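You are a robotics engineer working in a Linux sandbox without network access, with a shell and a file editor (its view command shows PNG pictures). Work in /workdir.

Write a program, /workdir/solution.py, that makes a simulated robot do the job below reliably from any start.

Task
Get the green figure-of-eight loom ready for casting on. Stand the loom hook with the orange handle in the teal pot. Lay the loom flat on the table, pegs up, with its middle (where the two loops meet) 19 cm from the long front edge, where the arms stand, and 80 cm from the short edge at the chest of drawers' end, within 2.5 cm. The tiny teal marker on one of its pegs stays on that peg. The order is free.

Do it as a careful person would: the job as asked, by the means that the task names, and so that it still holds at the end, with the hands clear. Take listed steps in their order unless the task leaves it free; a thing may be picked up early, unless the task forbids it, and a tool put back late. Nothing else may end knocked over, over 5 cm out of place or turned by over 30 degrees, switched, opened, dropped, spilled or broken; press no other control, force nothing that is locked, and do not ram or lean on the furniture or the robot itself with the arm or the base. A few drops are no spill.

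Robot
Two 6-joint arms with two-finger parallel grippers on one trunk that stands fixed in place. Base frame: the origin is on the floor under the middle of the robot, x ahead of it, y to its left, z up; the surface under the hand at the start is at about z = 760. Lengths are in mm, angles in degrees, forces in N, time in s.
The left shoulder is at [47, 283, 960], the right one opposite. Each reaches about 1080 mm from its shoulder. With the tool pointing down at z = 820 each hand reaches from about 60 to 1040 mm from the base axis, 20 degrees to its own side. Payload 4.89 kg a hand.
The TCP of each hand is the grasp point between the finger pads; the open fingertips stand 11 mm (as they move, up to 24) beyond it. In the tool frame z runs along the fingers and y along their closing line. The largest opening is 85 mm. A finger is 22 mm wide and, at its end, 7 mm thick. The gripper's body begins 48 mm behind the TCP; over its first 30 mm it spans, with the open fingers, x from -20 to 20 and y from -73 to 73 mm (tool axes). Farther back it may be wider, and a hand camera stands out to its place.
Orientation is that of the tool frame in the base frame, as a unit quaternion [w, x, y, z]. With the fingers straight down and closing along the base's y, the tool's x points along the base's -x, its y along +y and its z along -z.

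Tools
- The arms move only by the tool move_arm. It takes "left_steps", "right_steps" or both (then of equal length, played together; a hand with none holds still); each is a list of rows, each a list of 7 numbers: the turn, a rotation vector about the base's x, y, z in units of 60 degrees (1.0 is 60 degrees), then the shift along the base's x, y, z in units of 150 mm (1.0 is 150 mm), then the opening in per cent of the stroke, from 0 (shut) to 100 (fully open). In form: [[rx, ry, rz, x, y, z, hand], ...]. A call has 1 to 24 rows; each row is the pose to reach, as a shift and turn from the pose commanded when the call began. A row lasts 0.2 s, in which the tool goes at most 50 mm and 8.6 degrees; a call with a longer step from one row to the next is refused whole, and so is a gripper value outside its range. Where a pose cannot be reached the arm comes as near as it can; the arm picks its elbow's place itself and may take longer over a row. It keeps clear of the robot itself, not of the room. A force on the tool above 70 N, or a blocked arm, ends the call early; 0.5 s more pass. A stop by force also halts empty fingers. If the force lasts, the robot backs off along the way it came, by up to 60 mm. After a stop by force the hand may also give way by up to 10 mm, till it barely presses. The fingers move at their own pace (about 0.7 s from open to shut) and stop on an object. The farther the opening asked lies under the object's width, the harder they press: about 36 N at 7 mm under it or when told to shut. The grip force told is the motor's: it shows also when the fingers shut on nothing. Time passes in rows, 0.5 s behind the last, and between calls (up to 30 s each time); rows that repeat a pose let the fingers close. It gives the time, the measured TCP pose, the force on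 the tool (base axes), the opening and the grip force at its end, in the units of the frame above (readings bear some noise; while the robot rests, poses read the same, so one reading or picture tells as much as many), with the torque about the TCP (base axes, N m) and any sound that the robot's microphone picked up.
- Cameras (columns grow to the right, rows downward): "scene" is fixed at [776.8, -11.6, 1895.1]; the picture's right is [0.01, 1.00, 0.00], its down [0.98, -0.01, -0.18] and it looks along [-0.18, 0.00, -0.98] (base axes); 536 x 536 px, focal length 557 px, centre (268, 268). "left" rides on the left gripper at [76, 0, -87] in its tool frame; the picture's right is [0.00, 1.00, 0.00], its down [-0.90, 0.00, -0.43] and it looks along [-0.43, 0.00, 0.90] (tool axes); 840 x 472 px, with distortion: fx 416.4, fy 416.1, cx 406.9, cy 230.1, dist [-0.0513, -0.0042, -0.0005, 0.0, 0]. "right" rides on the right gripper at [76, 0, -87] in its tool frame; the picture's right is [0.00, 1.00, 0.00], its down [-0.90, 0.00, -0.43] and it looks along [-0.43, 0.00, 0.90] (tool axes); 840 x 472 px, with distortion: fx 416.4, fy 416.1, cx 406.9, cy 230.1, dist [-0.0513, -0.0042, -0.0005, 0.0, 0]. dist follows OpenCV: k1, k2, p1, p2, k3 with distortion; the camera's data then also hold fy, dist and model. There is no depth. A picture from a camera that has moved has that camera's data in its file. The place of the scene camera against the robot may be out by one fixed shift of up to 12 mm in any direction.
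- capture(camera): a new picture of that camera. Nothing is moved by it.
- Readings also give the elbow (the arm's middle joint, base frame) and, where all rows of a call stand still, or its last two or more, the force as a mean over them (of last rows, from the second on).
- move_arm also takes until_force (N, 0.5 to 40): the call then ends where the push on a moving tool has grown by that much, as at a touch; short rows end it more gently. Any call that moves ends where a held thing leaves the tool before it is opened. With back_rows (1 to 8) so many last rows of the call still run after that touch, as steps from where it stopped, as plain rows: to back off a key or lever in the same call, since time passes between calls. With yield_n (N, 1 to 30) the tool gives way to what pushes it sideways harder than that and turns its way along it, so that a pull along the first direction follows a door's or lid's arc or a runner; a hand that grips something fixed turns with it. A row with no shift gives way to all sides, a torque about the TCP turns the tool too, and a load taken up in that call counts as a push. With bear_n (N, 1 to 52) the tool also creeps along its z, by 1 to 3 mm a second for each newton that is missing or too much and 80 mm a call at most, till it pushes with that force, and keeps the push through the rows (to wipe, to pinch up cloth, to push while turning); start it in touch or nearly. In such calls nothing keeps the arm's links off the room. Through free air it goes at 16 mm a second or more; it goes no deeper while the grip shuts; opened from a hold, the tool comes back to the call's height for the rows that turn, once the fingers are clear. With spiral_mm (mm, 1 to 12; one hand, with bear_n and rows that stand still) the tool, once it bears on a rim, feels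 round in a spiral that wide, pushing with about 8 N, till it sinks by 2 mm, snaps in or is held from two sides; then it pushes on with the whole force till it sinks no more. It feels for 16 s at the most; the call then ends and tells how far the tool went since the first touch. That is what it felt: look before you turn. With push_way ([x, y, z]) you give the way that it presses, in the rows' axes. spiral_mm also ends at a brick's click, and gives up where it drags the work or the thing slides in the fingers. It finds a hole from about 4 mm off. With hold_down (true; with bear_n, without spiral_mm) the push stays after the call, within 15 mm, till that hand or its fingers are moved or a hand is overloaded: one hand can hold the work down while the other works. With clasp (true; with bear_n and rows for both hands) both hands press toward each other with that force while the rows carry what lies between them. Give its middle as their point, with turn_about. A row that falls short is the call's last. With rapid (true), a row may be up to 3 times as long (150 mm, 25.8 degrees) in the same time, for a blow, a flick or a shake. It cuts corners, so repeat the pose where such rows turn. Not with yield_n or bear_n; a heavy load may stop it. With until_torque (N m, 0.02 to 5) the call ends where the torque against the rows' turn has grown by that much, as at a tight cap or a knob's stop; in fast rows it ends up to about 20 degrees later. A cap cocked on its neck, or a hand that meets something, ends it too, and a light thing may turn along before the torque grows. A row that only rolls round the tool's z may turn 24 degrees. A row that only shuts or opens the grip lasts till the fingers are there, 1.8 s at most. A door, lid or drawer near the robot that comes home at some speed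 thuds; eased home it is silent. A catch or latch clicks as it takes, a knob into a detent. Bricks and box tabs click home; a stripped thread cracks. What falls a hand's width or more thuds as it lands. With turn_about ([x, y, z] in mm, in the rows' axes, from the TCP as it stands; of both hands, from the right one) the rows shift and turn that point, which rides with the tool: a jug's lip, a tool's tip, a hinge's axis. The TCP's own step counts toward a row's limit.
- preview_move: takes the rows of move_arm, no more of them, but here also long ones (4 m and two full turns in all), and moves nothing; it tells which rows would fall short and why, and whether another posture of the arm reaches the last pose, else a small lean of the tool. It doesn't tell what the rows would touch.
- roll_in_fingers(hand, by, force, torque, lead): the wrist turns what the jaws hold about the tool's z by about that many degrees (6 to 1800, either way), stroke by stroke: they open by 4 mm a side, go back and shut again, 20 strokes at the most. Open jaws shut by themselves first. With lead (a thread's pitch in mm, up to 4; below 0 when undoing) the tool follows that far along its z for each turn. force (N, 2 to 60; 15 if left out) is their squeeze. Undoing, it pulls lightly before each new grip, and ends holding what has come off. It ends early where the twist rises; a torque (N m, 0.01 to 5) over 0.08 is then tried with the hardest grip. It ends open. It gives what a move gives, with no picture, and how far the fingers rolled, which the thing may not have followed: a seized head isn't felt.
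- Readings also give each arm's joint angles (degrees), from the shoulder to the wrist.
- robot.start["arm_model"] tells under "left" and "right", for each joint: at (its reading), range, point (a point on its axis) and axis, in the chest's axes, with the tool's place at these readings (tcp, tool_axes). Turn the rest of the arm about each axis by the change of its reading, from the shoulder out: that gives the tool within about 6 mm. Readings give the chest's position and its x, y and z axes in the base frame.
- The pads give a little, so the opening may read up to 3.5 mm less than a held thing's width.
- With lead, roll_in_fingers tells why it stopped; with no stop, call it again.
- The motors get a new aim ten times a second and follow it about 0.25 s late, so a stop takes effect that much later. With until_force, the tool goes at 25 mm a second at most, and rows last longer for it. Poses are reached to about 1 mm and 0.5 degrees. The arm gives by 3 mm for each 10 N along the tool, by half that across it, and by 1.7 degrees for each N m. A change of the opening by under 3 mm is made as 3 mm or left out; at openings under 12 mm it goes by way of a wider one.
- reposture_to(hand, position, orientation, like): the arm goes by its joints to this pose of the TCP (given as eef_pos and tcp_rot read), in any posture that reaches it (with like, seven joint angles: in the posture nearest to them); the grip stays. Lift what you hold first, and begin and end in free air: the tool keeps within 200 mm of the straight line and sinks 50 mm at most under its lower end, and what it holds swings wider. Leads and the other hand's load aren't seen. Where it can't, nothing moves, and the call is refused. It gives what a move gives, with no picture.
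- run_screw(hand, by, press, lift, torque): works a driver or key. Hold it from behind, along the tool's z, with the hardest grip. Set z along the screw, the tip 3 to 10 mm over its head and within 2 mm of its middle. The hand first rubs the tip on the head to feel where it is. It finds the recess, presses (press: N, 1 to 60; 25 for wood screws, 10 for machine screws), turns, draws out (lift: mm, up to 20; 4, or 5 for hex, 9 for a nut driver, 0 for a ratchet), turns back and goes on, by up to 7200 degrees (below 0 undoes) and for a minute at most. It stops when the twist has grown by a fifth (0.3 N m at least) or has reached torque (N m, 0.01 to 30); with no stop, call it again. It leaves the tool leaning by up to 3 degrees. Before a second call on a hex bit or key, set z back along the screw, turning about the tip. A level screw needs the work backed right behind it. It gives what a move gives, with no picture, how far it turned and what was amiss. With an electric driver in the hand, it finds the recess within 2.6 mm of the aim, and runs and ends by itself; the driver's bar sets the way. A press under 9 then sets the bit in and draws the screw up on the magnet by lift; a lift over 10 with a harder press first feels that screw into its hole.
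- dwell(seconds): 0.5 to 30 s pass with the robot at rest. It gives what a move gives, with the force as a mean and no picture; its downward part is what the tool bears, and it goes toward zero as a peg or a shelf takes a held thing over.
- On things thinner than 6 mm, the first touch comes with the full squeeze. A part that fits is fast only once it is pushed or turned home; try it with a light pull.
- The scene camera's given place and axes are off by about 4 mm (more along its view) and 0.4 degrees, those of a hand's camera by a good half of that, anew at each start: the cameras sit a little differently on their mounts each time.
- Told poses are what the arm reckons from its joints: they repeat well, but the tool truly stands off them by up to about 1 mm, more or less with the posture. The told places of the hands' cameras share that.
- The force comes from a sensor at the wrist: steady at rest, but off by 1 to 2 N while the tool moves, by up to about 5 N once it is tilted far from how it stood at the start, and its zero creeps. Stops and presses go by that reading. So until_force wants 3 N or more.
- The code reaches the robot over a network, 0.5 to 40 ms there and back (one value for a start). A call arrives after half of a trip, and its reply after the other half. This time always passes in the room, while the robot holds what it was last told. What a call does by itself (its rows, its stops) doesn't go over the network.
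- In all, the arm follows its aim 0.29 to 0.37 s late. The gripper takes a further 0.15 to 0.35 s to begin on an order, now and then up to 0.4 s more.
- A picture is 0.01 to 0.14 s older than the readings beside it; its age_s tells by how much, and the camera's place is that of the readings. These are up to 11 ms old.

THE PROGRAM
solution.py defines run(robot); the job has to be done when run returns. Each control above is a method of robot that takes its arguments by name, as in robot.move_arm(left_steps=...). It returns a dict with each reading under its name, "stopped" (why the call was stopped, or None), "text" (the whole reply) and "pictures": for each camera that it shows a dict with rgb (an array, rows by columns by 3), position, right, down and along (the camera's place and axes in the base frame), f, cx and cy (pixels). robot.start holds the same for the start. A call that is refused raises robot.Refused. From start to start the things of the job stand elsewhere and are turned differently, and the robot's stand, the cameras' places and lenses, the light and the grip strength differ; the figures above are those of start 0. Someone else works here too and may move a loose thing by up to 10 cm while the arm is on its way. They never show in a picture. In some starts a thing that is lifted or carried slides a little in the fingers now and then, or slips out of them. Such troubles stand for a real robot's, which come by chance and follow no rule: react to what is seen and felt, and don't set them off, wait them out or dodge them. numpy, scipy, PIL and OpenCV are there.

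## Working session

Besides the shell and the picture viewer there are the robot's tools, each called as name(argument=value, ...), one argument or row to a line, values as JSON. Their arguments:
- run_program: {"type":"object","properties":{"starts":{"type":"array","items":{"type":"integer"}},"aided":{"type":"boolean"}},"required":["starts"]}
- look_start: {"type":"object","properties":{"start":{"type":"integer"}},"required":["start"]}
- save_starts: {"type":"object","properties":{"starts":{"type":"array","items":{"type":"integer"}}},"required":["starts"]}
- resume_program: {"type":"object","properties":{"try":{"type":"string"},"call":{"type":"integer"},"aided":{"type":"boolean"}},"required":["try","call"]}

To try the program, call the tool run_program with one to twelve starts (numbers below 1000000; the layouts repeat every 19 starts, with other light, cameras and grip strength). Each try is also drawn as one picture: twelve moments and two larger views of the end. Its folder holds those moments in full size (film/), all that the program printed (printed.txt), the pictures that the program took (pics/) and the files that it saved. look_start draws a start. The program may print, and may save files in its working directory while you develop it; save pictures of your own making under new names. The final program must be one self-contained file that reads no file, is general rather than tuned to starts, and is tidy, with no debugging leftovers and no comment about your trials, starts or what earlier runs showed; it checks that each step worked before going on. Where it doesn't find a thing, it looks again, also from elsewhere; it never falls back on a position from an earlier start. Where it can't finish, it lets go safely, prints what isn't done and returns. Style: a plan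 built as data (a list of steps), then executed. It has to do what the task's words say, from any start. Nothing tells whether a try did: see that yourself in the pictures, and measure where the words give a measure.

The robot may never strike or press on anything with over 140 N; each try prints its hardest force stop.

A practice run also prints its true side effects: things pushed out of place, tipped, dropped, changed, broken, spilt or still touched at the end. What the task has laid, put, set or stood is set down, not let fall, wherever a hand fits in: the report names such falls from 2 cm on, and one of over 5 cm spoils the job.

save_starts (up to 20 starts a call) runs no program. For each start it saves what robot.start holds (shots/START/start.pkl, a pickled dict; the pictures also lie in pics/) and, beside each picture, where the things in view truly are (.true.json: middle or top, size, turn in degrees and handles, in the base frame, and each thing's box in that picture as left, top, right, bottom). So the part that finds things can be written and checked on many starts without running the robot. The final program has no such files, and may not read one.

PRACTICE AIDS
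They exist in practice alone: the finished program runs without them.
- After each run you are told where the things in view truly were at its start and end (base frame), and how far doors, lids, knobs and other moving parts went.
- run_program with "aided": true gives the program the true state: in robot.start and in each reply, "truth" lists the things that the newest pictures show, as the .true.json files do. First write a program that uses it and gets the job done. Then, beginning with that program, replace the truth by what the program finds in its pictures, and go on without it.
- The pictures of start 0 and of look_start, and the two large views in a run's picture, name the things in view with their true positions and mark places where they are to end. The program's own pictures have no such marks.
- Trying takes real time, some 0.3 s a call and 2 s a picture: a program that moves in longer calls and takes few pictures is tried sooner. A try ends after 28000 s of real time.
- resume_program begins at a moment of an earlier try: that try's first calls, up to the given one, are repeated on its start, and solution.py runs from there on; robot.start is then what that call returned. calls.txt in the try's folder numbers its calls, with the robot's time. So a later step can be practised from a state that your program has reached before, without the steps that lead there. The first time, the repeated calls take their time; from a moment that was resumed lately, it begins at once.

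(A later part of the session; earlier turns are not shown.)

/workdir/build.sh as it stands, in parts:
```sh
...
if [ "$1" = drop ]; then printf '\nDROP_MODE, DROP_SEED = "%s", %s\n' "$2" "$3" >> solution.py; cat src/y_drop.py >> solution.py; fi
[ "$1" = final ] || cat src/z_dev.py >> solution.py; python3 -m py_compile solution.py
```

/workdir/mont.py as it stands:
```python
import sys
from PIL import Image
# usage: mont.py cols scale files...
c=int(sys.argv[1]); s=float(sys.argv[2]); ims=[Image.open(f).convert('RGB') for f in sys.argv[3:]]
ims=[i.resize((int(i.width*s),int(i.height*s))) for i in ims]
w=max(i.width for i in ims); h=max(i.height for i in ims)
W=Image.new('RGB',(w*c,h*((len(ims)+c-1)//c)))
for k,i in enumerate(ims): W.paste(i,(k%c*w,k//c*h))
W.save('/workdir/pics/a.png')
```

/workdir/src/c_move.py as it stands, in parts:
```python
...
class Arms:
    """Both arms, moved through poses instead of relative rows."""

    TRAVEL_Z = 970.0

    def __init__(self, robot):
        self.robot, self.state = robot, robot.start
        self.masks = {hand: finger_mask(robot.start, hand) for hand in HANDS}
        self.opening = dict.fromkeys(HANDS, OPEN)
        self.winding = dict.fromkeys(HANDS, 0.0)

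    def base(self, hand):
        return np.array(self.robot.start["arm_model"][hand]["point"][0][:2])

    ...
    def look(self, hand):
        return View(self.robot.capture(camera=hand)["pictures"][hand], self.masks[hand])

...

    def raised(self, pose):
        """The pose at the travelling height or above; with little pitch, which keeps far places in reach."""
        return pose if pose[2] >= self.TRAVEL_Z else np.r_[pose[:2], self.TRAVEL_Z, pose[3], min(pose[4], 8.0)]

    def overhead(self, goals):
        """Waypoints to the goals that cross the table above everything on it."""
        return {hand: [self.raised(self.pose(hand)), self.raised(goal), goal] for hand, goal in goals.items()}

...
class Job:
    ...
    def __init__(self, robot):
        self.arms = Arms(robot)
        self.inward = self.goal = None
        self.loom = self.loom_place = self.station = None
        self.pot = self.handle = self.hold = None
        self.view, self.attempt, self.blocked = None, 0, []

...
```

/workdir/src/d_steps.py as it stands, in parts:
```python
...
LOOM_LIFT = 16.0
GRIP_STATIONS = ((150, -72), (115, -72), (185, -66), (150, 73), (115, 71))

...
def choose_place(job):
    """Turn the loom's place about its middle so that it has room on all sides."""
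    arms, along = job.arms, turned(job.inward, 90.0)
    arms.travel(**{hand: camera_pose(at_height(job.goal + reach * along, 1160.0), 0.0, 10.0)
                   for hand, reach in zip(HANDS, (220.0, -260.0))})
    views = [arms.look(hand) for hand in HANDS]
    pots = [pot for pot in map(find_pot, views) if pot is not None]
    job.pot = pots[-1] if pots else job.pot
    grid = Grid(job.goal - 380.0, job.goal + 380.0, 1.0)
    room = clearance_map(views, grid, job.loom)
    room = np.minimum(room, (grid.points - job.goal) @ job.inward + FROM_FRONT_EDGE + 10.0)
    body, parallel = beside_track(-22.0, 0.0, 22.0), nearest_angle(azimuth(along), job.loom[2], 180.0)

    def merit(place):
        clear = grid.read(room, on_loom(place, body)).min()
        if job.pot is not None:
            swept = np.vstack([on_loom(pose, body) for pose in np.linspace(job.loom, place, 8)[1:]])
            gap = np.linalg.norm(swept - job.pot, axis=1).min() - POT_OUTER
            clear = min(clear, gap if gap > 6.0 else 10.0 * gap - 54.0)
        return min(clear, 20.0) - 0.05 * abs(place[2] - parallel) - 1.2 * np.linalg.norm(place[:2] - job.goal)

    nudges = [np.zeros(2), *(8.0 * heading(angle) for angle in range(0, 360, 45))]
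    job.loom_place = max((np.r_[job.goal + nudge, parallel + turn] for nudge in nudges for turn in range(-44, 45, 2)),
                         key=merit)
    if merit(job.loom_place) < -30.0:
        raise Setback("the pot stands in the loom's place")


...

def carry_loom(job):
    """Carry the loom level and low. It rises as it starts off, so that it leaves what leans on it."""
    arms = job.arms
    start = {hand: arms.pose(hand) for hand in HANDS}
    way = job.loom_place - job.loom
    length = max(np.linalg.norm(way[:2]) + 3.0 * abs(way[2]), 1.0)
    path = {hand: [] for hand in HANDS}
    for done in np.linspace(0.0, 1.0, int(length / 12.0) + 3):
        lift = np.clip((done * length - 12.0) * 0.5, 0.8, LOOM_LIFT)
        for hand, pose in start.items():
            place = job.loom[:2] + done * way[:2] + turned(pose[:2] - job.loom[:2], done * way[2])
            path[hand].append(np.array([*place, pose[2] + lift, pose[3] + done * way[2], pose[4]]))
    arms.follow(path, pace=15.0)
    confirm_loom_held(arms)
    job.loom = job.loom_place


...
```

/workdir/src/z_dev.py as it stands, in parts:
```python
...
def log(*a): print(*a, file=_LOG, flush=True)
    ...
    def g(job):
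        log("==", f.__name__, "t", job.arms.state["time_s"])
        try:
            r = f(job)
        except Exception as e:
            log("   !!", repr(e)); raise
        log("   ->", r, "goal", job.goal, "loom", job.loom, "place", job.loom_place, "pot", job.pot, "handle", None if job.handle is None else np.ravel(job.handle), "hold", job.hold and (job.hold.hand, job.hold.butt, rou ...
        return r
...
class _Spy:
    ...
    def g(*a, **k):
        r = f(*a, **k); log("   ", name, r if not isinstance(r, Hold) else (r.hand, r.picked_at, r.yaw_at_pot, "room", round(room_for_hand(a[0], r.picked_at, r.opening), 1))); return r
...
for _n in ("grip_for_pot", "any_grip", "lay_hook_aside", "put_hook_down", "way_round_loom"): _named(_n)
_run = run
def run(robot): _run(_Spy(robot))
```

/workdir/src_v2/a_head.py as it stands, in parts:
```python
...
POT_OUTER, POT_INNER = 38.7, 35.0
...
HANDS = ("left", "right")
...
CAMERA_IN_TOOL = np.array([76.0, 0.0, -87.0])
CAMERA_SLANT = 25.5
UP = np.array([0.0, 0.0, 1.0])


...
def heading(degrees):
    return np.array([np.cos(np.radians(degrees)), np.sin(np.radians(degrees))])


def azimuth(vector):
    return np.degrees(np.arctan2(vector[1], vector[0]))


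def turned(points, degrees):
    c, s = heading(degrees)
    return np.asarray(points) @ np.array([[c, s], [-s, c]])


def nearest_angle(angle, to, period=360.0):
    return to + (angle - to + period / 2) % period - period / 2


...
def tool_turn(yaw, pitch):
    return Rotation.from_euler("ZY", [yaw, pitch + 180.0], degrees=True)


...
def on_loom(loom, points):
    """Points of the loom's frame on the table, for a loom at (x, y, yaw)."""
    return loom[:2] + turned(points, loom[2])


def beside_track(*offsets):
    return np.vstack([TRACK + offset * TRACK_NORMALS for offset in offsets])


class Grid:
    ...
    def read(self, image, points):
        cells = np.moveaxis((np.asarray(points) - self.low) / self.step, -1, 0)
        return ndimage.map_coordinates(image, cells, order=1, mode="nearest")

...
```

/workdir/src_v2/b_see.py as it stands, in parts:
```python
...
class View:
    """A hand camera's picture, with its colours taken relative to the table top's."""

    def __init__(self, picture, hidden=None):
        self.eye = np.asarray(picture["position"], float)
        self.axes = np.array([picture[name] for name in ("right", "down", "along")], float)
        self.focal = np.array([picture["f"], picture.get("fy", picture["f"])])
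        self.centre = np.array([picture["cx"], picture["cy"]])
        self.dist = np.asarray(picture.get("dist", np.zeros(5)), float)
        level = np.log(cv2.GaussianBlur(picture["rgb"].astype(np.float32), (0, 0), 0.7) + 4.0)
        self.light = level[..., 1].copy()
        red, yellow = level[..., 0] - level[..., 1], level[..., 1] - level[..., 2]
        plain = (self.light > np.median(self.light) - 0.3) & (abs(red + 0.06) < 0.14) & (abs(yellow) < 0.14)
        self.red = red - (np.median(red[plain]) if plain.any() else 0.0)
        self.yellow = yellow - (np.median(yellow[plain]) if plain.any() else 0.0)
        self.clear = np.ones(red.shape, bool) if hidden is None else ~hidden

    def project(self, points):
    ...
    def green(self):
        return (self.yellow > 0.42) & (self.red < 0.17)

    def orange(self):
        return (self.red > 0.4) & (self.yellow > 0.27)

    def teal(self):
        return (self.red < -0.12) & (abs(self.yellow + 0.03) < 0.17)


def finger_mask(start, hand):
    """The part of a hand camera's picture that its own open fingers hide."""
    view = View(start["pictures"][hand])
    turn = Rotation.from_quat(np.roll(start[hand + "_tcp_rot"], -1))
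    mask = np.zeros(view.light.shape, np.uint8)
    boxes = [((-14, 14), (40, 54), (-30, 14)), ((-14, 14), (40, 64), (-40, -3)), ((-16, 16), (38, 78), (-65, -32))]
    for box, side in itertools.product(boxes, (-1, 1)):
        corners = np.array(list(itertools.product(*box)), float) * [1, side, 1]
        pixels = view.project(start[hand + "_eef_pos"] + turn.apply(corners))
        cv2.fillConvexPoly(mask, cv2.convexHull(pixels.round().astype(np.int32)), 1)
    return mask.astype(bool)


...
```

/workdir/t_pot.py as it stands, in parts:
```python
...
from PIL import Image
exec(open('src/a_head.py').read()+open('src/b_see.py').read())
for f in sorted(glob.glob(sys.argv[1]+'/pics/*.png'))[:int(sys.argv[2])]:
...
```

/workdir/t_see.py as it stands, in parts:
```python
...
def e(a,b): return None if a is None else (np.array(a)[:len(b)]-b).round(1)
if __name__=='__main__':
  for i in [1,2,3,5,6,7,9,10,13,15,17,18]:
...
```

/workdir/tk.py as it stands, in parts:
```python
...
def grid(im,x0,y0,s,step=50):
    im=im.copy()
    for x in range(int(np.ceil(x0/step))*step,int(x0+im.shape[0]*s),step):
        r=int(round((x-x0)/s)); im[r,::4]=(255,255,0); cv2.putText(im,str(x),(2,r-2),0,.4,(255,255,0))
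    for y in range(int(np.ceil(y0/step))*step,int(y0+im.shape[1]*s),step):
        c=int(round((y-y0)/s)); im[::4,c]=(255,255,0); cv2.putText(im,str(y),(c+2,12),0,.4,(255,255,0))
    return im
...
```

```bash
cd /workdir && sed -n '1,75p' runs/015_start70/log.txt | cut -c1-215; ls runs/015_start70/pics | grep png | head -20 | tr '\n' ' '
```

```text
== table_measured t 0.0
   -> False goal None loom None place None pot None handle None hold None
== measure_table t 0.0
   #1 t2.5 l[ 500.7  229.6 1148.6] w85.1 F[ 0.8  0.2 -0.6] r[ 501.  -480.  1149.2] w85.1 F[-1.3 -2.  -0.6]   
   #2 capture {'camera': 'left'}
   #3 capture {'camera': 'right'}
   pot [ 360.5 -343. ]
   -> None goal [500.2  98.5] loom [739.9  97.7 106.7] place None pot [ 360.5 -343. ] handle None hold None
== table_measured t 2.5
   -> True goal [500.2  98.5] loom [739.9  97.7 106.7] place None pot [ 360.5 -343. ] handle None hold None
== loom_in_place t 2.5
   #5 t5.9 l[ 703.1   97.7 1075.1] w85.1 F[-0.3 -0.2 -0.3]   
   #6 capture {'camera': 'left'}
   shaft [828.  109.4 765.5] 0.452
   shaft [828.1 203.8 765.5] 0.007
   -> False goal [500.2  98.5] loom [741.9  96.2 107.5] place None pot [ 360.5 -343. ] handle [828.1 203.8 765.5 828.  109.4 765.5] hold None
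== choose_place t 5.9
   #7 t9.0 l[ 551.   319.3 1056. ] w85.1 F[ 0.5 -0.5 -0.2] r[ 549.9 -162.  1055.4] w85.1 F[-0.9 -1.5 -1.2]   
   #8 capture {'camera': 'left'}
   #9 capture {'camera': 'right'}
   pot None
   pot None
   -> None goal [500.2  98.5] loom [741.9  96.2 107.5] place [500.2  98.5  90. ] pot [ 360.5 -343. ] handle [828.1 203.8 765.5 828.  109.4 765.5] hold None
== hover_over_loom t 9.0
   #11 t13.3 l[766.6 257.9 884.4] w85.1 F[ 0.  -0.5  0.3] r[717.7 -65.7 885.1] w85.1 F[ 0.3  0.4 -0.9]   
   #12 capture {'camera': 'left'}
   #13 capture {'camera': 'right'}
   !! Setback('the loom was not seen under the hands')
== loom_in_place t 13.3
   #15 t18.7 l[ 704.6   96.3 1075.6] w85.1 F[ 0.   0.2 -0.2] r[ 430.  -659.8 1169.8] w85.1 F[-0.7  0.8 -1.3]   
   #16 capture {'camera': 'left'}
   -> False goal [500.2  98.5] loom [741.7  96.1 107.5] place [500.2  98.5  90. ] pot [ 360.5 -343. ] handle [828.1 203.8 765.5 828.  109.4 765.5] hold None
== choose_place t 18.7
   #17 t22.7 l[ 550.5  318.4 1056.3] w85.1 F[ 0.3 -0.3  0. ] r[ 549.9 -161.6 1056.2] w85.1 F[-1.2 -1.1 -1.4]   
   #18 capture {'camera': 'left'}
   #19 capture {'camera': 'right'}
   pot None
   pot None
   -> None goal [500.2  98.5] loom [741.7  96.1 107.5] place [500.2  98.5  90. ] pot [ 360.5 -343. ] handle [828.1 203.8 765.5 828.  109.4 765.5] hold None
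== hover_over_loom t 22.7
   #21 t27.0 l[766.7 258.5 884.3] w85.1 F[-0.5  0.  -0.1] r[717.  -66.  885.2] w85.1 F[-0.3 -0.1 -0.4]   
   #22 capture {'camera': 'left'}
   #23 capture {'camera': 'right'}
   -> None goal [500.2  98.5] loom [743.4  97.4 107.8] place [500.2  98.5  90. ] pot [ 360.5 -343. ] handle [828.1 203.8 765.5 828.  109.4 765.5] hold None
== grip_loom t 27.0
   #24 t29.1 l[767.1 259.4 825.7] w68.4 F[-0.5  0.1  0.3] r[719.4 -65.8 825.4] w68.0 F[ 0.1  0.  -0.2]   
   #25 t32.8 l[767.4 260.1 783.2] w68.4 F[-0.3 -0.1  0.5] r[719.7 -65.2 784. ] w68.0 F[ 0.4 -0.9 -0.7] 6.0  
   #26 t35.1 l[767.5 260.2 783.4] w44.0 F[-0.7  0.2  3. ] r[719.5 -65.1 783.9] w44.9 F[ 0.3 -0.6 -0.4]   
   -> None goal [500.2  98.5] loom [743.4  97.4 107.8] place [500.2  98.5  90. ] pot [ 360.5 -343. ] handle [828.1 203.8 765.5 828.  109.4 765.5] hold None
== carry_loom t 35.1
   #27 t40.2 l[611.  249.9 800.1] w44.0 F[-0.8 -0.2 -1.3] r[483.5 -53.  800.2] w33.2 F[1.2 0.2 0.2]   
   #28 t42.2 l[572.3 246.1 798.8] w44.0 F[ 0.4 -0.7 -1.2] r[427.1 -48.7 799.1] w33.2 F[-0.8  0.1 -1.5]   
   !! Setback('the loom is not in both hands')
   #29 t43.6 r[427.2 -48.6 799. ] w62.5 F[ 0.1 -0.2 -0.6]   
   #30 t47.6 l[573.4 245.6 783.6] w44.0 F[ 0.4 -0.3  1. ] 4.0 stopped in row 14 (left hand): the force on the tool changed by as much as was asked; the commanded pose now lies on the row's lin 
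   #31 t49.1 l[572.4 245.9 783.4] w62.5 F[-0.2 -0.4  0.3] r[427.2 -48.6 799. ] w62.5 F[-0.1  0.  -0.5]   
   #32 t50.8 l[572.5 245.9 853.4] w62.5 F[-0.1  0.  -0.3] r[427.3 -48.6 868.9] w62.5 F[-0.2  0.3 -1.5]   
   #33 t52.4 l[572.6 245.9 853.7] w85.1 F[-0.2  0.  -0.3] r[427.2 -48.6 869. ] w85.1 F[-0.4  0.4 -1.3]   
== loom_in_place t 52.4
   #35 t57.2 l[ 707.    97.4 1074.5] w85.1 F[-0.2  0.3  0. ] r[ 430.2 -660.1 1170. ] w85.1 F[ 0.3  0.5 -0.6]   
   #36 capture {'camera': 'left'}
   #38 t59.4 l[ 605.5  137.8 1095.3] w85.1 F[-0.5 -0.5  0.3]   
   #39 capture {'camera': 'left'}
   -> True goal [500.2  98.5] loom [499.2  98.   89.9] place [500.2  98.5  90. ] pot [ 360.5 -343. ] handle [828.1 203.8 765.5 828.  109.4 765.5] hold None
== hook_in_pot t 59.4
   #41 t62.6 r[ 330.6 -342.6 1045.2] w85.1 F[-1.  -0.4 -1. ]   
   #42 capture {'camera': 'right'}
   pot [ 362.5 -343. ]
   -> False goal [500.2  98.5] loom [499.2  98.   89.9] place [500.2  98.5  90. ] pot [ 362.5 -343. ] handle [828.1 203.8 765.5 828.  109.4 765.5] hold None
== find_hook t 62.6
   #44 t65.1 l[811.1 157.2 994.5] w85.1 F[-0.2  0.1  0.2]   
   #45 capture {'camera': 'left'}
   shaft [803.7 109.9 765.5] 0.31
   shaft [829.7 203.  765.5] 0.015
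   -> None goal [500.2  98.5] loom [499.2  98.   89.9] place [500.2  98.5  90. ] pot [ 362.5 -343. ] handle [829.7 203.  765.5 803.7 109.9 765.5] hold None
000_left.png 000_right.png 000_scene.png 002_left.png 003_right.png 007_left.png 009_left.png 010_right.png 014_left.png 015_right.png 019_left.png 021_left.png 022_right.png 026_left.png 027_right.png 044_left.png 047_left.png 051_right.png 054_left.png 060_left.png 
```

View /workdir/runs/015_start70/film.png

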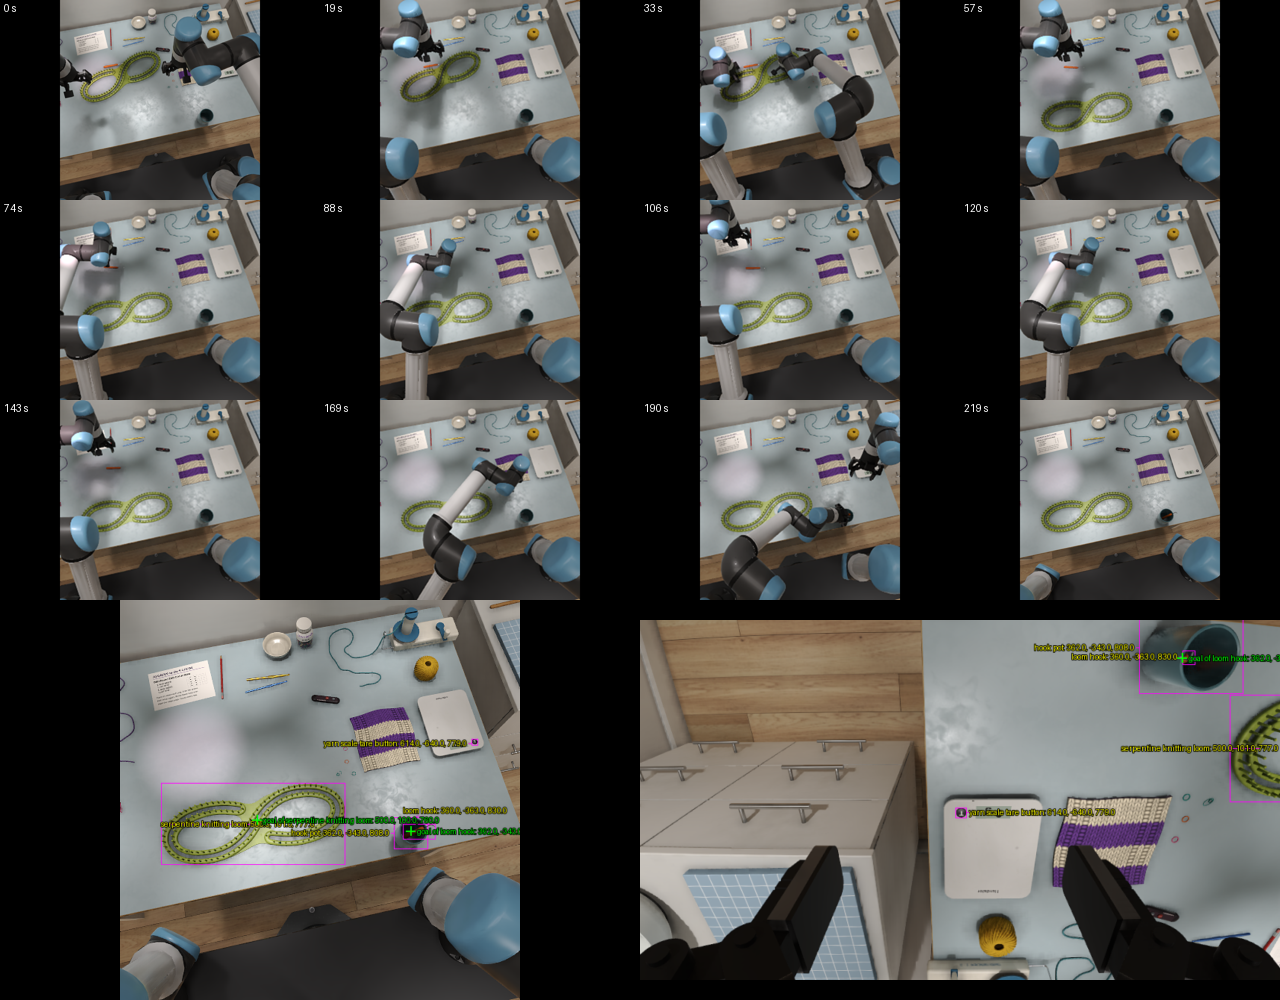

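```bash
cd /workdir && P=runs/015_start70/pics; L=$(ls $P | grep left.png | tail -1); echo $L; python3 mont.py 2 0.9 $P/014_left.png $P/015_right.png $P/007_left.png $P/047_left.png $P/027_right.png $P/$L
```

```text
168_left.png
```

View /workdir/pics/a.png

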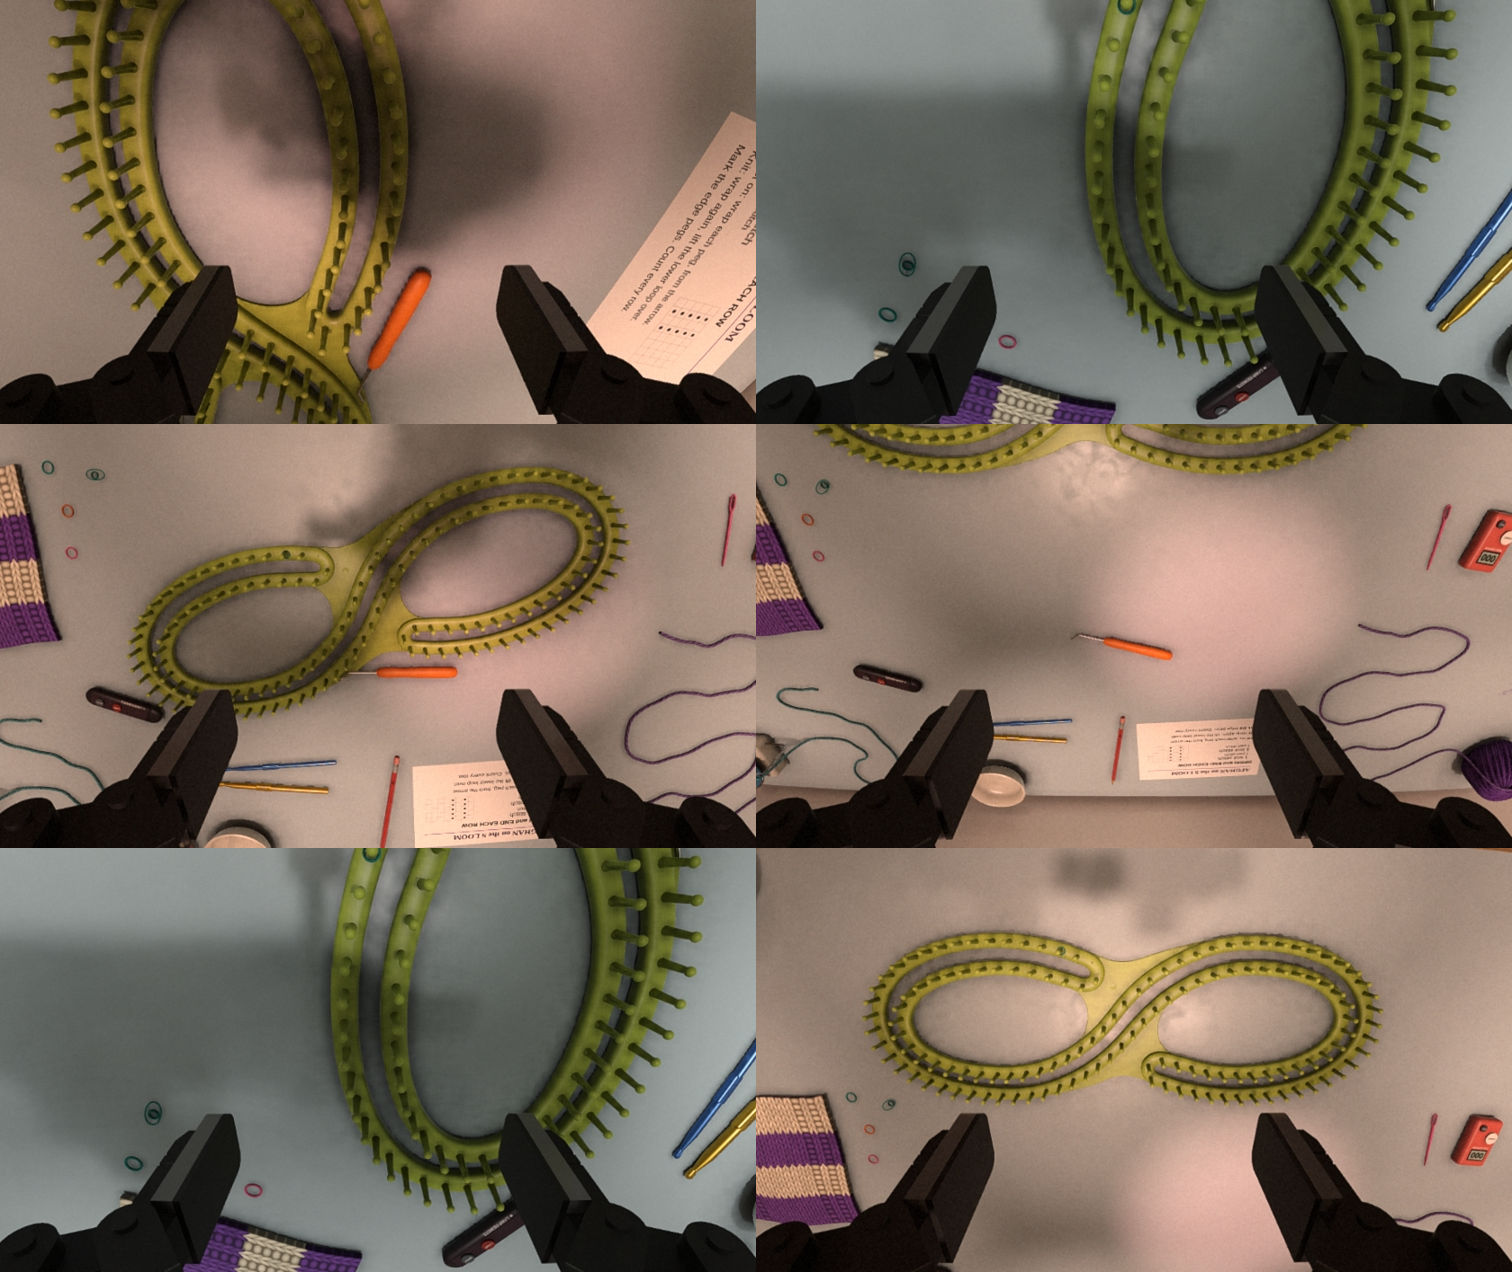

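```bash
cd /workdir && cat > t_col.py <<'EOF'
import sys, json, numpy as np, cv2
from PIL import Image
exec("".join(open(f"src/{n}.py").read() for n in ("a_head", "b_see")))
def load(p):
    d = json.load(open(p.replace(".png", ".json"))); d["rgb"] = np.array(Image.open(p).convert("RGB")); return d
if __name__ == "__main__":
    out = []
    for p in sys.argv[1:]:
        d = load(p); v = View(d)
        level = np.log(cv2.GaussianBlur(d["rgb"].astype(np.float32), (0, 0), 0.7) + 4.0)
        red, yel = level[..., 0] - level[..., 1], level[..., 1] - level[..., 2]
        plain = (v.light > np.median(v.light) - 0.3) & (abs(red + 0.06) < 0.14) & (abs(yel) < 0.14)
        m = (v.yellow > 0.42) & (v.red < 0.45)
        print(p, "plain share", plain.mean().round(3), "offs", (red - v.red).mean().round(3), (yel - v.yellow).mean().round(3),
              "median", np.median(red).round(3), np.median(yel).round(3), "loom red", np.percentile(v.red[m], [5, 50, 95]).round(2), "yel", np.percentile(v.yellow[m], [5, 50, 95]).round(2))
        o = d["rgb"].copy(); o[v.green()] = (0, 255, 0); o[v.orange()] = (255, 0, 0); o[v.teal()] = (0, 0, 255); out.append(o)
    while len(out) % 2: out.append(out[0] * 0)
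    Image.fromarray(np.vstack([np.hstack(out[i:i + 2]) for i in range(0, len(out), 2)])).resize((1344, 378 * len(out) // 2)).save("pics/a.png")
EOF
P=runs/015_start70/pics; python3 t_col.py $P/014_left.png $P/026_left.png $P/007_left.png $P/002_left.png
```

```text
runs/015_start70/pics/014_left.png plain share 0.0 offs 0.0 0.0 median 0.209 0.128 loom red [0.12 0.18 0.24] yel [0.55 1.02 1.47]
runs/015_start70/pics/026_left.png plain share 0.0 offs 0.073 0.136 median 0.204 0.126 loom red [0.05 0.1  0.16] yel [0.51 0.88 1.31]
runs/015_start70/pics/007_left.png plain share 0.002 offs 0.034 0.101 median 0.16 0.123 loom red [0.08 0.13 0.2 ] yel [0.48 0.85 1.24]
runs/015_start70/pics/002_left.png plain share 0.001 offs 0.058 0.12 median 0.166 0.123 loom red [0.07 0.12 0.18] yel [0.46 0.78 1.27]
```

View /workdir/pics/a.png

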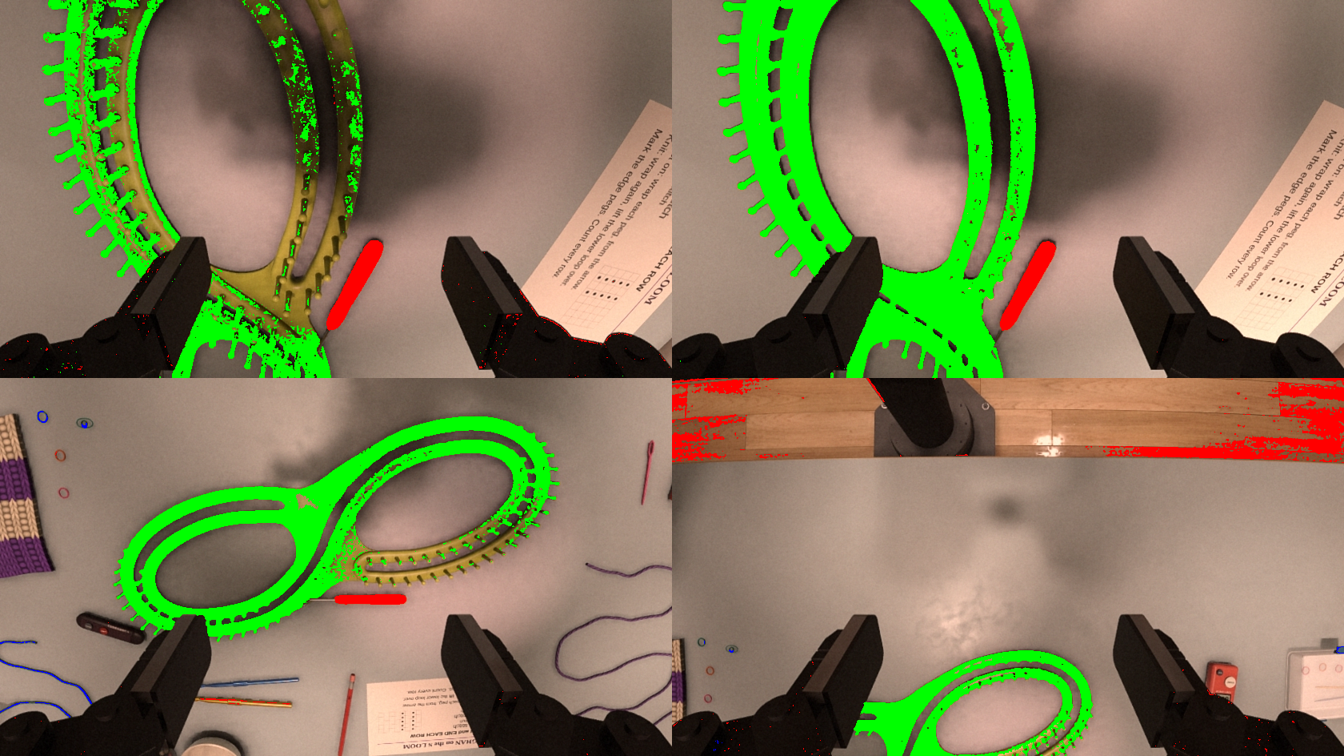

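```bash
cd /workdir && cat > t_cast.py <<'EOF'
import glob, numpy as np, cv2
from PIL import Image
rows = []
seen = set()
for d in sorted(glob.glob("runs/*_start*")):
    s = d.split("start")[1]
    if s in seen: continue
    for h in ("left", "right"):
        ps = sorted(glob.glob(f"{d}/pics/*_{h}.png"))
        if len(ps) < 4 or not ps[0].endswith(f"000_{h}.png"): continue
        seen.add(s)
        def chan(p):
            level = np.log(cv2.GaussianBlur(np.array(Image.open(p).convert("RGB")).astype(np.float32), (0, 0), 0.7) + 4.0)[::3, ::3]
            return level[..., 1], np.stack([level[..., 0] - level[..., 1], level[..., 1] - level[..., 2]], -1)
        l, c = chan(ps[0]); cast = np.median(c[l > np.median(l) - 0.3], axis=0)
        devs, shares = [], []
        for p in ps[1:14]:
            l, c = chan(p); plain = (l > np.median(l) - 0.3) & (abs(c - cast) < 0.14).all(-1)
            shares.append(plain.mean()); devs.append(np.median(c[plain], axis=0) - cast)
        rows.append((int(s), *cast, min(shares), *np.min(devs, 0), *np.max(devs, 0)))
r = np.array(rows); np.set_printoptions(precision=3, suppress=True)
print(len(r)); print("cols: cast red, yellow, min share, dev min r/y, dev max r/y")
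for q in (0, 5, 50, 95, 100): print(q, np.percentile(r[:, 1:], q, axis=0))
print(r[np.argsort(-r[:, 1])[:5], :3], r[np.argsort(r[:, 1])[:3], :3], r[np.argsort(-abs(r[:, 2]))[:4], :3])
EOF
python3 t_cast.py; grep -v "^   ->" runs/015_start73/log.txt | sed -n '/DROP/,$p' | cut -c1-250 | grep -v "preview" | head -24; tail -12 runs/015_start73/log.txt | cut -c1-260
```

```text
79
cols: cast red, yellow, min share, dev min r/y, dev max r/y
0 [-0.115 -0.046  0.3   -0.026 -0.023 -0.003 -0.002]
5 [-0.1   -0.022  0.315 -0.02  -0.02  -0.001 -0.001]
50 [-0.064  0.007  0.497 -0.005 -0.006  0.039  0.003]
95 [-0.028  0.043  0.593 -0.001 -0.     0.058  0.02 ]
100 [0.156 0.116 0.602 0.    0.001 0.07  0.032]
[[70.     0.156  0.116]
 [60.    -0.005  0.056]
 [65.    -0.006  0.043]
 [ 1.    -0.022  0.02 ]
 [ 5.    -0.029 -0.004]] [[52.    -0.115 -0.012]
 [37.    -0.114 -0.016]
 [61.    -0.109 -0.022]] [[70.     0.156  0.116]
 [60.    -0.005  0.056]
 [ 7.    -0.032  0.047]
 [41.    -0.06  -0.046]]
DROP at [ 958.2  244.1  796.3 -113.5   15.3]
   #57 t79.6 l[958.4 244.3 794.7] w30.4 F[-0.8  1.4 -0.3]   
   !! Setback('test drop')
   #58 t80.9 l[957.8 244.1 899.3] w30.4 F[-0.1  1.  -1.1]   
   #59 t82.8 l[957.7 244.1 899.5] w85.1 F[-0.7  0.9 -0.9]   
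== hook_in_pot t 82.8
   #61 t86.1 r[ 456.7 -229.2 1045.2] w85.1 F[-0.6 -0.4 -0.2]   
   #62 capture {'camera': 'right'}
   pot [ 487.  -229.5]
== find_hook t 86.1
   #68 t88.4 r[ 521.8 -350.7 1112.2] w85.1 F[-1.2 -0.2 -0.2]   
   #69 capture {'camera': 'right'}
   #72 t90.8 r[ 716.9 -199.3 1125.9] w85.1 F[-0.1 -0.3  0.2]   
   #73 capture {'camera': 'right'}
   shaft [993.4 326.7 765.5] 0.02
   shaft [952.7 236.3 765.5] 0.107
== hover_over_hook t 90.8
   #74 t94.6 r[ 429.7 -660.1 1169.5] w85.1 F[ 0.  -0.2  0.3]   
    grip_for_pot None
   !! Setback('the hook is out of reach')
== hook_in_pot t 94.6
   #128 t99.7 r[ 457.8 -229.3 1045.4] w85.1 F[-0.4 -0.1  0. ]   
   #129 capture {'camera': 'right'}
   pot [ 487.  -229.5]
   pot [ 487.  -229.5]
   -> False goal [549.9 147.6] loom [549.2 148.2  90. ] place [549.9 147.6  89.9] pot [ 487.  -229.5] handle [993.4 326.7 765.5 953.  236.8 765.5] hold ('left', array([71.1,  0. , 58.8]), np.float64(26.0), array([ 859.6,  168.2,  787.2, -102.5,   26. ]), np.fl
   #666 t210.1 l[957.7 245.4 924.2] w85.1 F[-0.7  0.7 -0.5] r[ 457.1 -229.2 1044.7] w85.1 F[-0.5 -0.5 -0.2]   ['left hand out of reach, approached as far as the arm can: row 1 (row 1: joint 3 at its end (1 is at the shoulder); short by 11.0 mm and 1.0 degrees)
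   #667 t211.0 l[955.6 245.1 930.1] w85.1 F[ 0.2  1.  -1.1] r[ 456.9 -229.3 1044.7] w85.1 F[-0.7 -0.5 -0.1]   ['left hand out of reach, approached as far as the arm can: row 1 (row 1: joint 3 at its end (1 is at the shoulder); short by 18.0 mm and 2.0 degrees)
   #668 t211.9 l[954.1 245.6 938.9] w85.1 F[ 0.   1.  -0.2] r[ 457.  -229.3 1044.7] w85.1 F[-0.5 -0.5 -0.3]   ['left hand out of reach, approached as far as the arm can: row 1 (row 1: joint 3 at its end (1 is at the shoulder); short by 31.0 mm and 3.0 degrees)
   #669 t212.8 l[952.2 246.1 943.6] w85.1 F[-0.2  0.7 -0.8] r[ 457.  -229.3 1044.7] w85.1 F[-0.6 -0.2  0. ]   ['left hand out of reach, approached as far as the arm can: row 1 (row 1: joint 3 at its end (1 is at the shoulder); short by 26.0 mm and 3.0 degrees)
   #670 t213.7 l[950.3 246.5 951.8] w85.1 F[-0.7  0.9 -0.8] r[ 457.  -229.3 1044.7] w85.1 F[-0.5 -0.3 -0.1]   ['left hand out of reach, approached as far as the arm can: row 1 (row 1: joint 3 at its end (1 is at the shoulder); short by 18.0 mm and 2.0 degrees)
   #671 t214.6 l[949.4 246.4 955. ] w85.1 F[-0.6  0.4 -1.4] r[ 457.  -229.2 1044.7] w85.1 F[-0.8 -0.4 -0.2]   ['left hand out of reach, approached as far as the arm can: row 1 (row 1: joint 3 at its end (1 is at the shoulder); short by 15.0 mm and 2.0 degrees)
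   #672 t215.5 l[947.6 247.  958.8] w85.1 F[-0.7  0.8 -0.8] r[ 457.1 -229.2 1044.7] w85.1 F[ 0.  -0.4 -0.2]   ['left hand out of reach, approached as far as the arm can: row 1 (row 1: joint 3 at its end (1 is at the shoulder); short by 12.0 mm and 2.0 degrees)
   #673 t216.4 l[946.6 247.  960.6] w85.1 F[-0.1  1.3 -0.9] r[ 457.1 -229.2 1044.6] w85.1 F[-0.7 -0.5 -0.1]   ['left hand out of reach, approached as far as the arm can: row 1 (row 1: joint 3 at its end (1 is at the shoulder); short by 9.0 mm and 1.0 degrees)'
   #674 t217.3 l[945.8 247.2 963.6] w85.1 F[-0.6  1.  -0.6] r[ 457.1 -229.2 1044.7] w85.1 F[-0.3 -0.5  0. ]   ['left hand out of reach, approached as far as the arm can: row 1 (row 1: joint 3 at its end (1 is at the shoulder); short by 6.0 mm and 1.0 degrees)'
   #675 t218.5 l[944.1 248.2 966.2] w85.1 F[-0.4  0.6 -1. ] r[ 457.  -229.2 1044.6] w85.1 F[-0.3 -0.3  0.1]   ['left hand out of reach, approached as far as the arm can: row 1 (row 1: joint 3 at its end (1 is at the shoulder); short by 5.0 mm and 1.0 degrees)'
```

```bash
cd /workdir && python3 - <<'EOF'
import pickle
s = pickle.load(open("shots/0/start.pkl", "rb")); print(s["arm_model"]["left"]["point"], s["arm_model"]["right"]["point"][0])
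def sub(path, old, new):
    s = open(path).read()
    assert s.count(old) == 1, (path, old, s.count(old))
    open(path, "w").write(s.replace(old, new))
B, C, D, E = "src/b_see.py", "src/c_move.py", "src/d_steps.py", "src/e_plan.py"
sub(B, '''    """A hand camera's picture, with its colours taken relative to the table top's."""

    def __init__(self, picture, hidden=None):''', '''    """A hand camera's picture, with its colours taken relative to the table top's.

    The camera's first view, which is mostly table, tells the later ones its colour cast and where the fingers are.
    """

    def __init__(self, picture, first=None):''')
sub(B, '''        self.light = level[..., 1].copy()
        red, yellow = level[..., 0] - level[..., 1], level[..., 1] - level[..., 2]
        plain = (self.light > np.median(self.light) - 0.3) & (abs(red + 0.06) < 0.14) & (abs(yellow) < 0.14)
        self.red = red - (np.median(red[plain]) if plain.any() else 0.0)
        self.yellow = yellow - (np.median(yellow[plain]) if plain.any() else 0.0)
        self.clear = np.ones(red.shape, bool) if hidden is None else ~hidden
''', '''        self.light, tint = level[..., 1].copy(), level[..., :2] - level[..., 1:]
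        plain = self.light > np.median(self.light) - 0.3
        if first is not None:
            plain &= (abs(tint - first.cast) < 0.14).all(axis=-1)
        self.cast = np.median(tint[plain], axis=0) if first is None or plain.mean() > 0.05 else first.cast
        self.red, self.yellow = np.moveaxis(tint - self.cast, -1, 0)
        self.clear = np.ones(plain.shape, bool) if first is None else first.clear
''')
sub(B, '''def finger_mask(start, hand):
    """The part of a hand camera's picture that its own open fingers hide."""''', '''def first_view(start, hand):
    """A hand camera's view at the start, without the part that its own open fingers hide."""''')
sub(B, "    return mask.astype(bool)\n", "    view.clear = mask == 0\n    return view\n")
sub(C, "self.masks = {hand: finger_mask(robot.start, hand) for hand in HANDS}", "self.first_views = {hand: first_view(robot.start, hand) for hand in HANDS}")
sub(C, "self.masks[hand])", "self.first_views[hand])")
EOF
```

```text
[[60.0, 420.0, 0.0], [47.0, 282.6, 0.0], [47.0, 282.6, 0.0], [82.6, 410.8, 424.4], [472.1, 374.0, 399.9], [460.2, 247.6, 399.9], [559.9, 238.1, 300.0]] [60.0, -420.0, 0.0]
```

save_starts(
  starts=[200,201,202,203,204,205,206,207,208,209,210,211,212,213,214,215,216,217,218,219],
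)

```text
shots/200: start.pkl, pics/000_scene.true.json, pics/000_right.true.json, pics/000_left.true.json
shots/201: start.pkl, pics/000_scene.true.json, pics/000_right.true.json, pics/000_left.true.json
shots/202: start.pkl, pics/000_scene.true.json, pics/000_right.true.json, pics/000_left.true.json
shots/203: start.pkl, pics/000_scene.true.json, pics/000_right.true.json, pics/000_left.true.json
shots/204: start.pkl, pics/000_scene.true.json, pics/000_right.true.json, pics/000_left.true.json
shots/205: start.pkl, pics/000_scene.true.json, pics/000_right.true.json, pics/000_left.true.json
shots/206: start.pkl, pics/000_scene.true.json, pics/000_right.true.json, pics/000_left.true.json
shots/207: start.pkl, pics/000_scene.true.json, pics/000_right.true.json, pics/000_left.true.json
shots/208: start.pkl, pics/000_scene.true.json, pics/000_right.true.json, pics/000_left.true.json
shots/209: start.pkl, pics/000_scene.true.json, pics/000_right.true.json, pics/000_left.true.json
shots/210: start.pkl, pics/000_scene.true.json, pics/000_right.true.json, pics/000_left.true.json
shots/211: start.pkl, pics/000_scene.true.json, pics/000_right.true.json, pics/000_left.true.json
shots/212: start.pkl, pics/000_scene.true.json, pics/000_right.true.json, pics/000_left.true.json
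shots/213: start.pkl, pics/000_scene.true.json, pics/000_right.true.json, pics/000_left.true.json
shots/214: start.pkl, pics/000_scene.true.json, pics/000_right.true.json, pics/000_left.true.json
shots/215: start.pkl, pics/000_scene.true.json, pics/000_right.true.json, pics/000_left.true.json
shots/216: start.pkl, pics/000_scene.true.json, pics/000_right.true.json, pics/000_left.true.json
shots/217: start.pkl, pics/000_scene.true.json, pics/000_right.true.json, pics/000_left.true.json
shots/218: start.pkl, pics/000_scene.true.json, pics/000_right.true.json, pics/000_left.true.json
shots/219: start.pkl, pics/000_scene.true.json, pics/000_right.true.json, pics/000_left.true.json
```

```bash
cd /workdir && python3 - <<'EOF'
def sub(path, old, new):
    s = open(path).read()
    assert s.count(old) == 1, (path, old, s.count(old))
    open(path, "w").write(s.replace(old, new))
A, B, C, D, E = "src/a_head.py", "src/b_see.py", "src/c_move.py", "src/d_steps.py", "src/e_plan.py"
sub(A, "CAMERA_SLANT = 25.5\n", "CAMERA_SLANT = 25.5\nWRIST_IN_TOOL = np.array([0.0, 0.0, -280.0])\n")
sub(C, "    TRAVEL_Z = 970.0\n", "    TRAVEL_Z = 970.0\n    WRIST_REACH = 865.0\n")
sub(C, '''    def raised(self, pose):
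        """The pose at the travelling height or above; with little pitch, which keeps far places in reach."""
        return pose if pose[2] >= self.TRAVEL_Z else np.r_[pose[:2], self.TRAVEL_Z, pose[3], min(pose[4], 8.0)]
''', '''    def raised(self, hand, pose):
        """The pose at the travelling height or above, drawn in where the wrist would not reach it up there."""
        out = pose[:2] + tool_turn(*pose[3:]).apply(WRIST_IN_TOOL)[:2] - self.base(hand)
        excess = max(np.linalg.norm(out) - self.WRIST_REACH, 0.0)
        return np.r_[pose[:2] - excess * heading(azimuth(out)), max(pose[2], self.TRAVEL_Z), pose[3:]]
''')
sub(C, '''        return {hand: [self.raised(self.pose(hand)), self.raised(goal), goal] for hand, goal in goals.items()}''',
'''        return {hand: [self.raised(hand, self.pose(hand)), self.raised(hand, goal), goal]
                for hand, goal in goals.items()}''')
sub(C, "self.loom = self.loom_place = self.station = None", "self.loom = self.loom_place = self.station = self.room = None")

sub(D, '''GRIP_STATIONS = (''', '''LOOM_BODY = beside_track(-22.0, 0.0, 22.0)
GRIP_STATIONS = (''')
sub(D, '''    body, parallel = beside_track(-22.0, 0.0, 22.0), nearest_angle(azimuth(along), job.loom[2], 180.0)

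    def merit(place):
        clear = grid.read(room, on_loom(place, body)).min()
        if job.pot is not None:
            swept = np.vstack([on_loom(pose, body) for pose in np.linspace(job.loom, place, 8)[1:]])
''', '''    if job.pot is not None:
        room = np.minimum(room, np.linalg.norm(grid.points - job.pot, axis=-1) - POT_OUTER)
    job.room = lambda loom: grid.read(room, on_loom(loom, LOOM_BODY)).min()
    parallel = nearest_angle(azimuth(along), job.loom[2], 180.0)

    def merit(place):
        clear = job.room(place)
        if job.pot is not None:
            swept = np.vstack([on_loom(pose, LOOM_BODY) for pose in np.linspace(job.loom, place, 8)[1:]])
''')
sub(D, '''def carry_loom(job):
    """Carry the loom level and low. It rises as it starts off, so that it leaves what leans on it."""
    arms = job.arms
    start = {hand: arms.pose(hand) for hand in HANDS}
    way = job.loom_place - job.loom
    length = max(np.linalg.norm(way[:2]) + 3.0 * abs(way[2]), 1.0)
    path = {hand: [] for hand in HANDS}
    for done in np.linspace(0.0, 1.0, int(length / 12.0) + 3):
        lift = np.clip((done * length - 12.0) * 0.5, 0.8, LOOM_LIFT)
        for hand, pose in start.items():
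            place = job.loom[:2] + done * way[:2] + turned(pose[:2] - job.loom[:2], done * way[2])
            path[hand].append(np.array([*place, pose[2] + lift, pose[3] + done * way[2], pose[4]]))
''', '''def way_for_loom(job):
    """The loom's poses on the way to its place, bowed aside so that it passes over nothing that it could fall on."""
    way = job.loom_place - job.loom
    length = np.linalg.norm(way[:2]) + 3.0 * abs(way[2])
    done = np.linspace(0.0, 1.0, int(length / 12.0) + 3)[:, None]
    bulge = np.sin(np.pi * done) ** 2 * np.r_[turned(way[:2], 90.0), 0.0]
    ways = {bow: job.loom + done * way + bow * bulge for bow in np.linspace(-0.2, 0.2, 11)}
    return ways[max(ways, key=lambda bow: np.mean([min(job.room(at), 25.0) for at in ways[bow]]) - 5.0 * abs(bow))]


def carry_loom(job):
    """Carry the loom level and low. It rises as it starts off, so that it leaves what leans on it."""
    arms = job.arms
    start = {hand: arms.pose(hand) for hand in HANDS}
    path = {hand: [] for hand in HANDS}
    for count, loom in enumerate(way_for_loom(job)):
        lift, turn = np.clip(5.5 * (count - 1), 0.8, LOOM_LIFT), loom[2] - job.loom[2]
        for hand, pose in start.items():
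            place = loom[:2] + turned(pose[:2] - job.loom[:2], turn)
            path[hand].append(np.array([*place, pose[2] + lift, pose[3] + turn, pose[4]]))
''')
sub("src/z_dev.py", "_run = run\n", '''_wl = way_for_loom
def way_for_loom(job):
    w = _wl(job); straight = np.linspace(w[0], w[-1], len(w))
    log("   bow", (w - straight)[len(w) // 2], "room", np.array([job.room(p) for p in w]).round().astype(int), "straight", np.array([job.room(p) for p in straight]).round().astype(int)); return w
_run = run
''')
EOF
./build.sh; awk 'length>120' src/[a-e]_*.py; grep -n "raised(" src/*.py
cat > t_stats.py <<'EOF'
import glob, pickle, json, sys, numpy as np, cv2
exec("".join(open(f"src/{n}.py").read() for n in ("a_head", "b_see")))
rows = []
for d in sorted(glob.glob("shots/*"), key=lambda d: int(d.split("/")[1])):
    s = pickle.load(open(d + "/start.pkl", "rb"))
    for k, h in enumerate(HANDS):
        v = first_view(s, h); g = s["pictures"][h]["rgb"][..., 1].astype(np.float32)
        plain = (abs(v.red) < 0.08) & (abs(v.yellow) < 0.08) & v.clear & (v.light > np.median(v.light) - 0.3)
        noise = np.median(abs(g - cv2.GaussianBlur(g, (0, 0), 2))[plain]) / np.median(g[plain])
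        gs = cv2.GaussianBlur(g, (0, 0), 0.6); grad = np.hypot(*np.gradient(gs)); g3 = np.hypot(*np.gradient(cv2.GaussianBlur(g, (0, 0), 3)))
        sharp = np.percentile(grad, 99.7) / np.percentile(g3, 99.7)
        rows.append((int(d.split("/")[1]), k, *v.cast, np.median(g[plain]), 100 * noise, sharp, 100 * (s["pictures"][h]["rgb"].max(-1) >= 254).mean(), s["pictures"][h]["f"], plain.mean()))
r = np.array(rows); np.set_printoptions(precision=2, suppress=True, linewidth=200)
names = "red yellow level noise% sharp sat% f plain".split()
for i, n in enumerate(names):
    o = np.argsort(r[:, i + 2]); f = lambda idx: " ".join(f"{int(r[j,0])}{'LR'[int(r[j,1])]}:{r[j,i+2]:.2f}" for j in idx)
    print(n, "median %.2f" % np.median(r[:, i + 2]), "| low", f(o[:4]), "| high", f(o[::-1][:4]))
EOF
python3 t_stats.py
```

```text
src/c_move.py:80:    def raised(self, hand, pose):
src/c_move.py:88:        return {hand: [self.raised(hand, self.pose(hand)), self.raised(hand, goal), goal]
red median -0.07 | low 210R:-0.15 208L:-0.12 215R:-0.11 11R:-0.11 | high 204R:-0.00 212L:-0.01 206L:-0.02 1R:-0.02
yellow median 0.01 | low 205R:-0.06 215R:-0.04 3L:-0.04 205L:-0.03 | high 212L:0.07 16L:0.06 204R:0.06 13R:0.05
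level median 159.50 | low 207R:116.00 18R:124.00 13L:132.00 14L:132.00 | high 219L:206.00 203L:199.00 8L:199.00 212L:192.00
noise% median 0.60 | low 9L:0.27 203L:0.31 218L:0.32 17L:0.32 | high 7R:1.18 215R:1.15 14R:1.12 202L:1.07
sharp median 2.61 | low 9L:2.05 212L:2.12 3R:2.16 4L:2.16 | high 15L:3.22 214R:3.15 11L:3.14 208L:3.13
sat% median 0.00 | low 0L:0.00 1R:0.00 2R:0.00 7R:0.00 | high 219L:2.70 203L:2.70 8L:2.02 212L:1.59
f median 416.40 | low 0L:416.40 0R:416.40 1L:416.40 1R:416.40 | high 219R:416.40 219L:416.40 218R:416.40 218L:416.40
plain median 0.62 | low 13R:0.47 213R:0.49 219R:0.50 201L:0.51 | high 214L:0.72 9L:0.71 218L:0.70 1L:0.70
```

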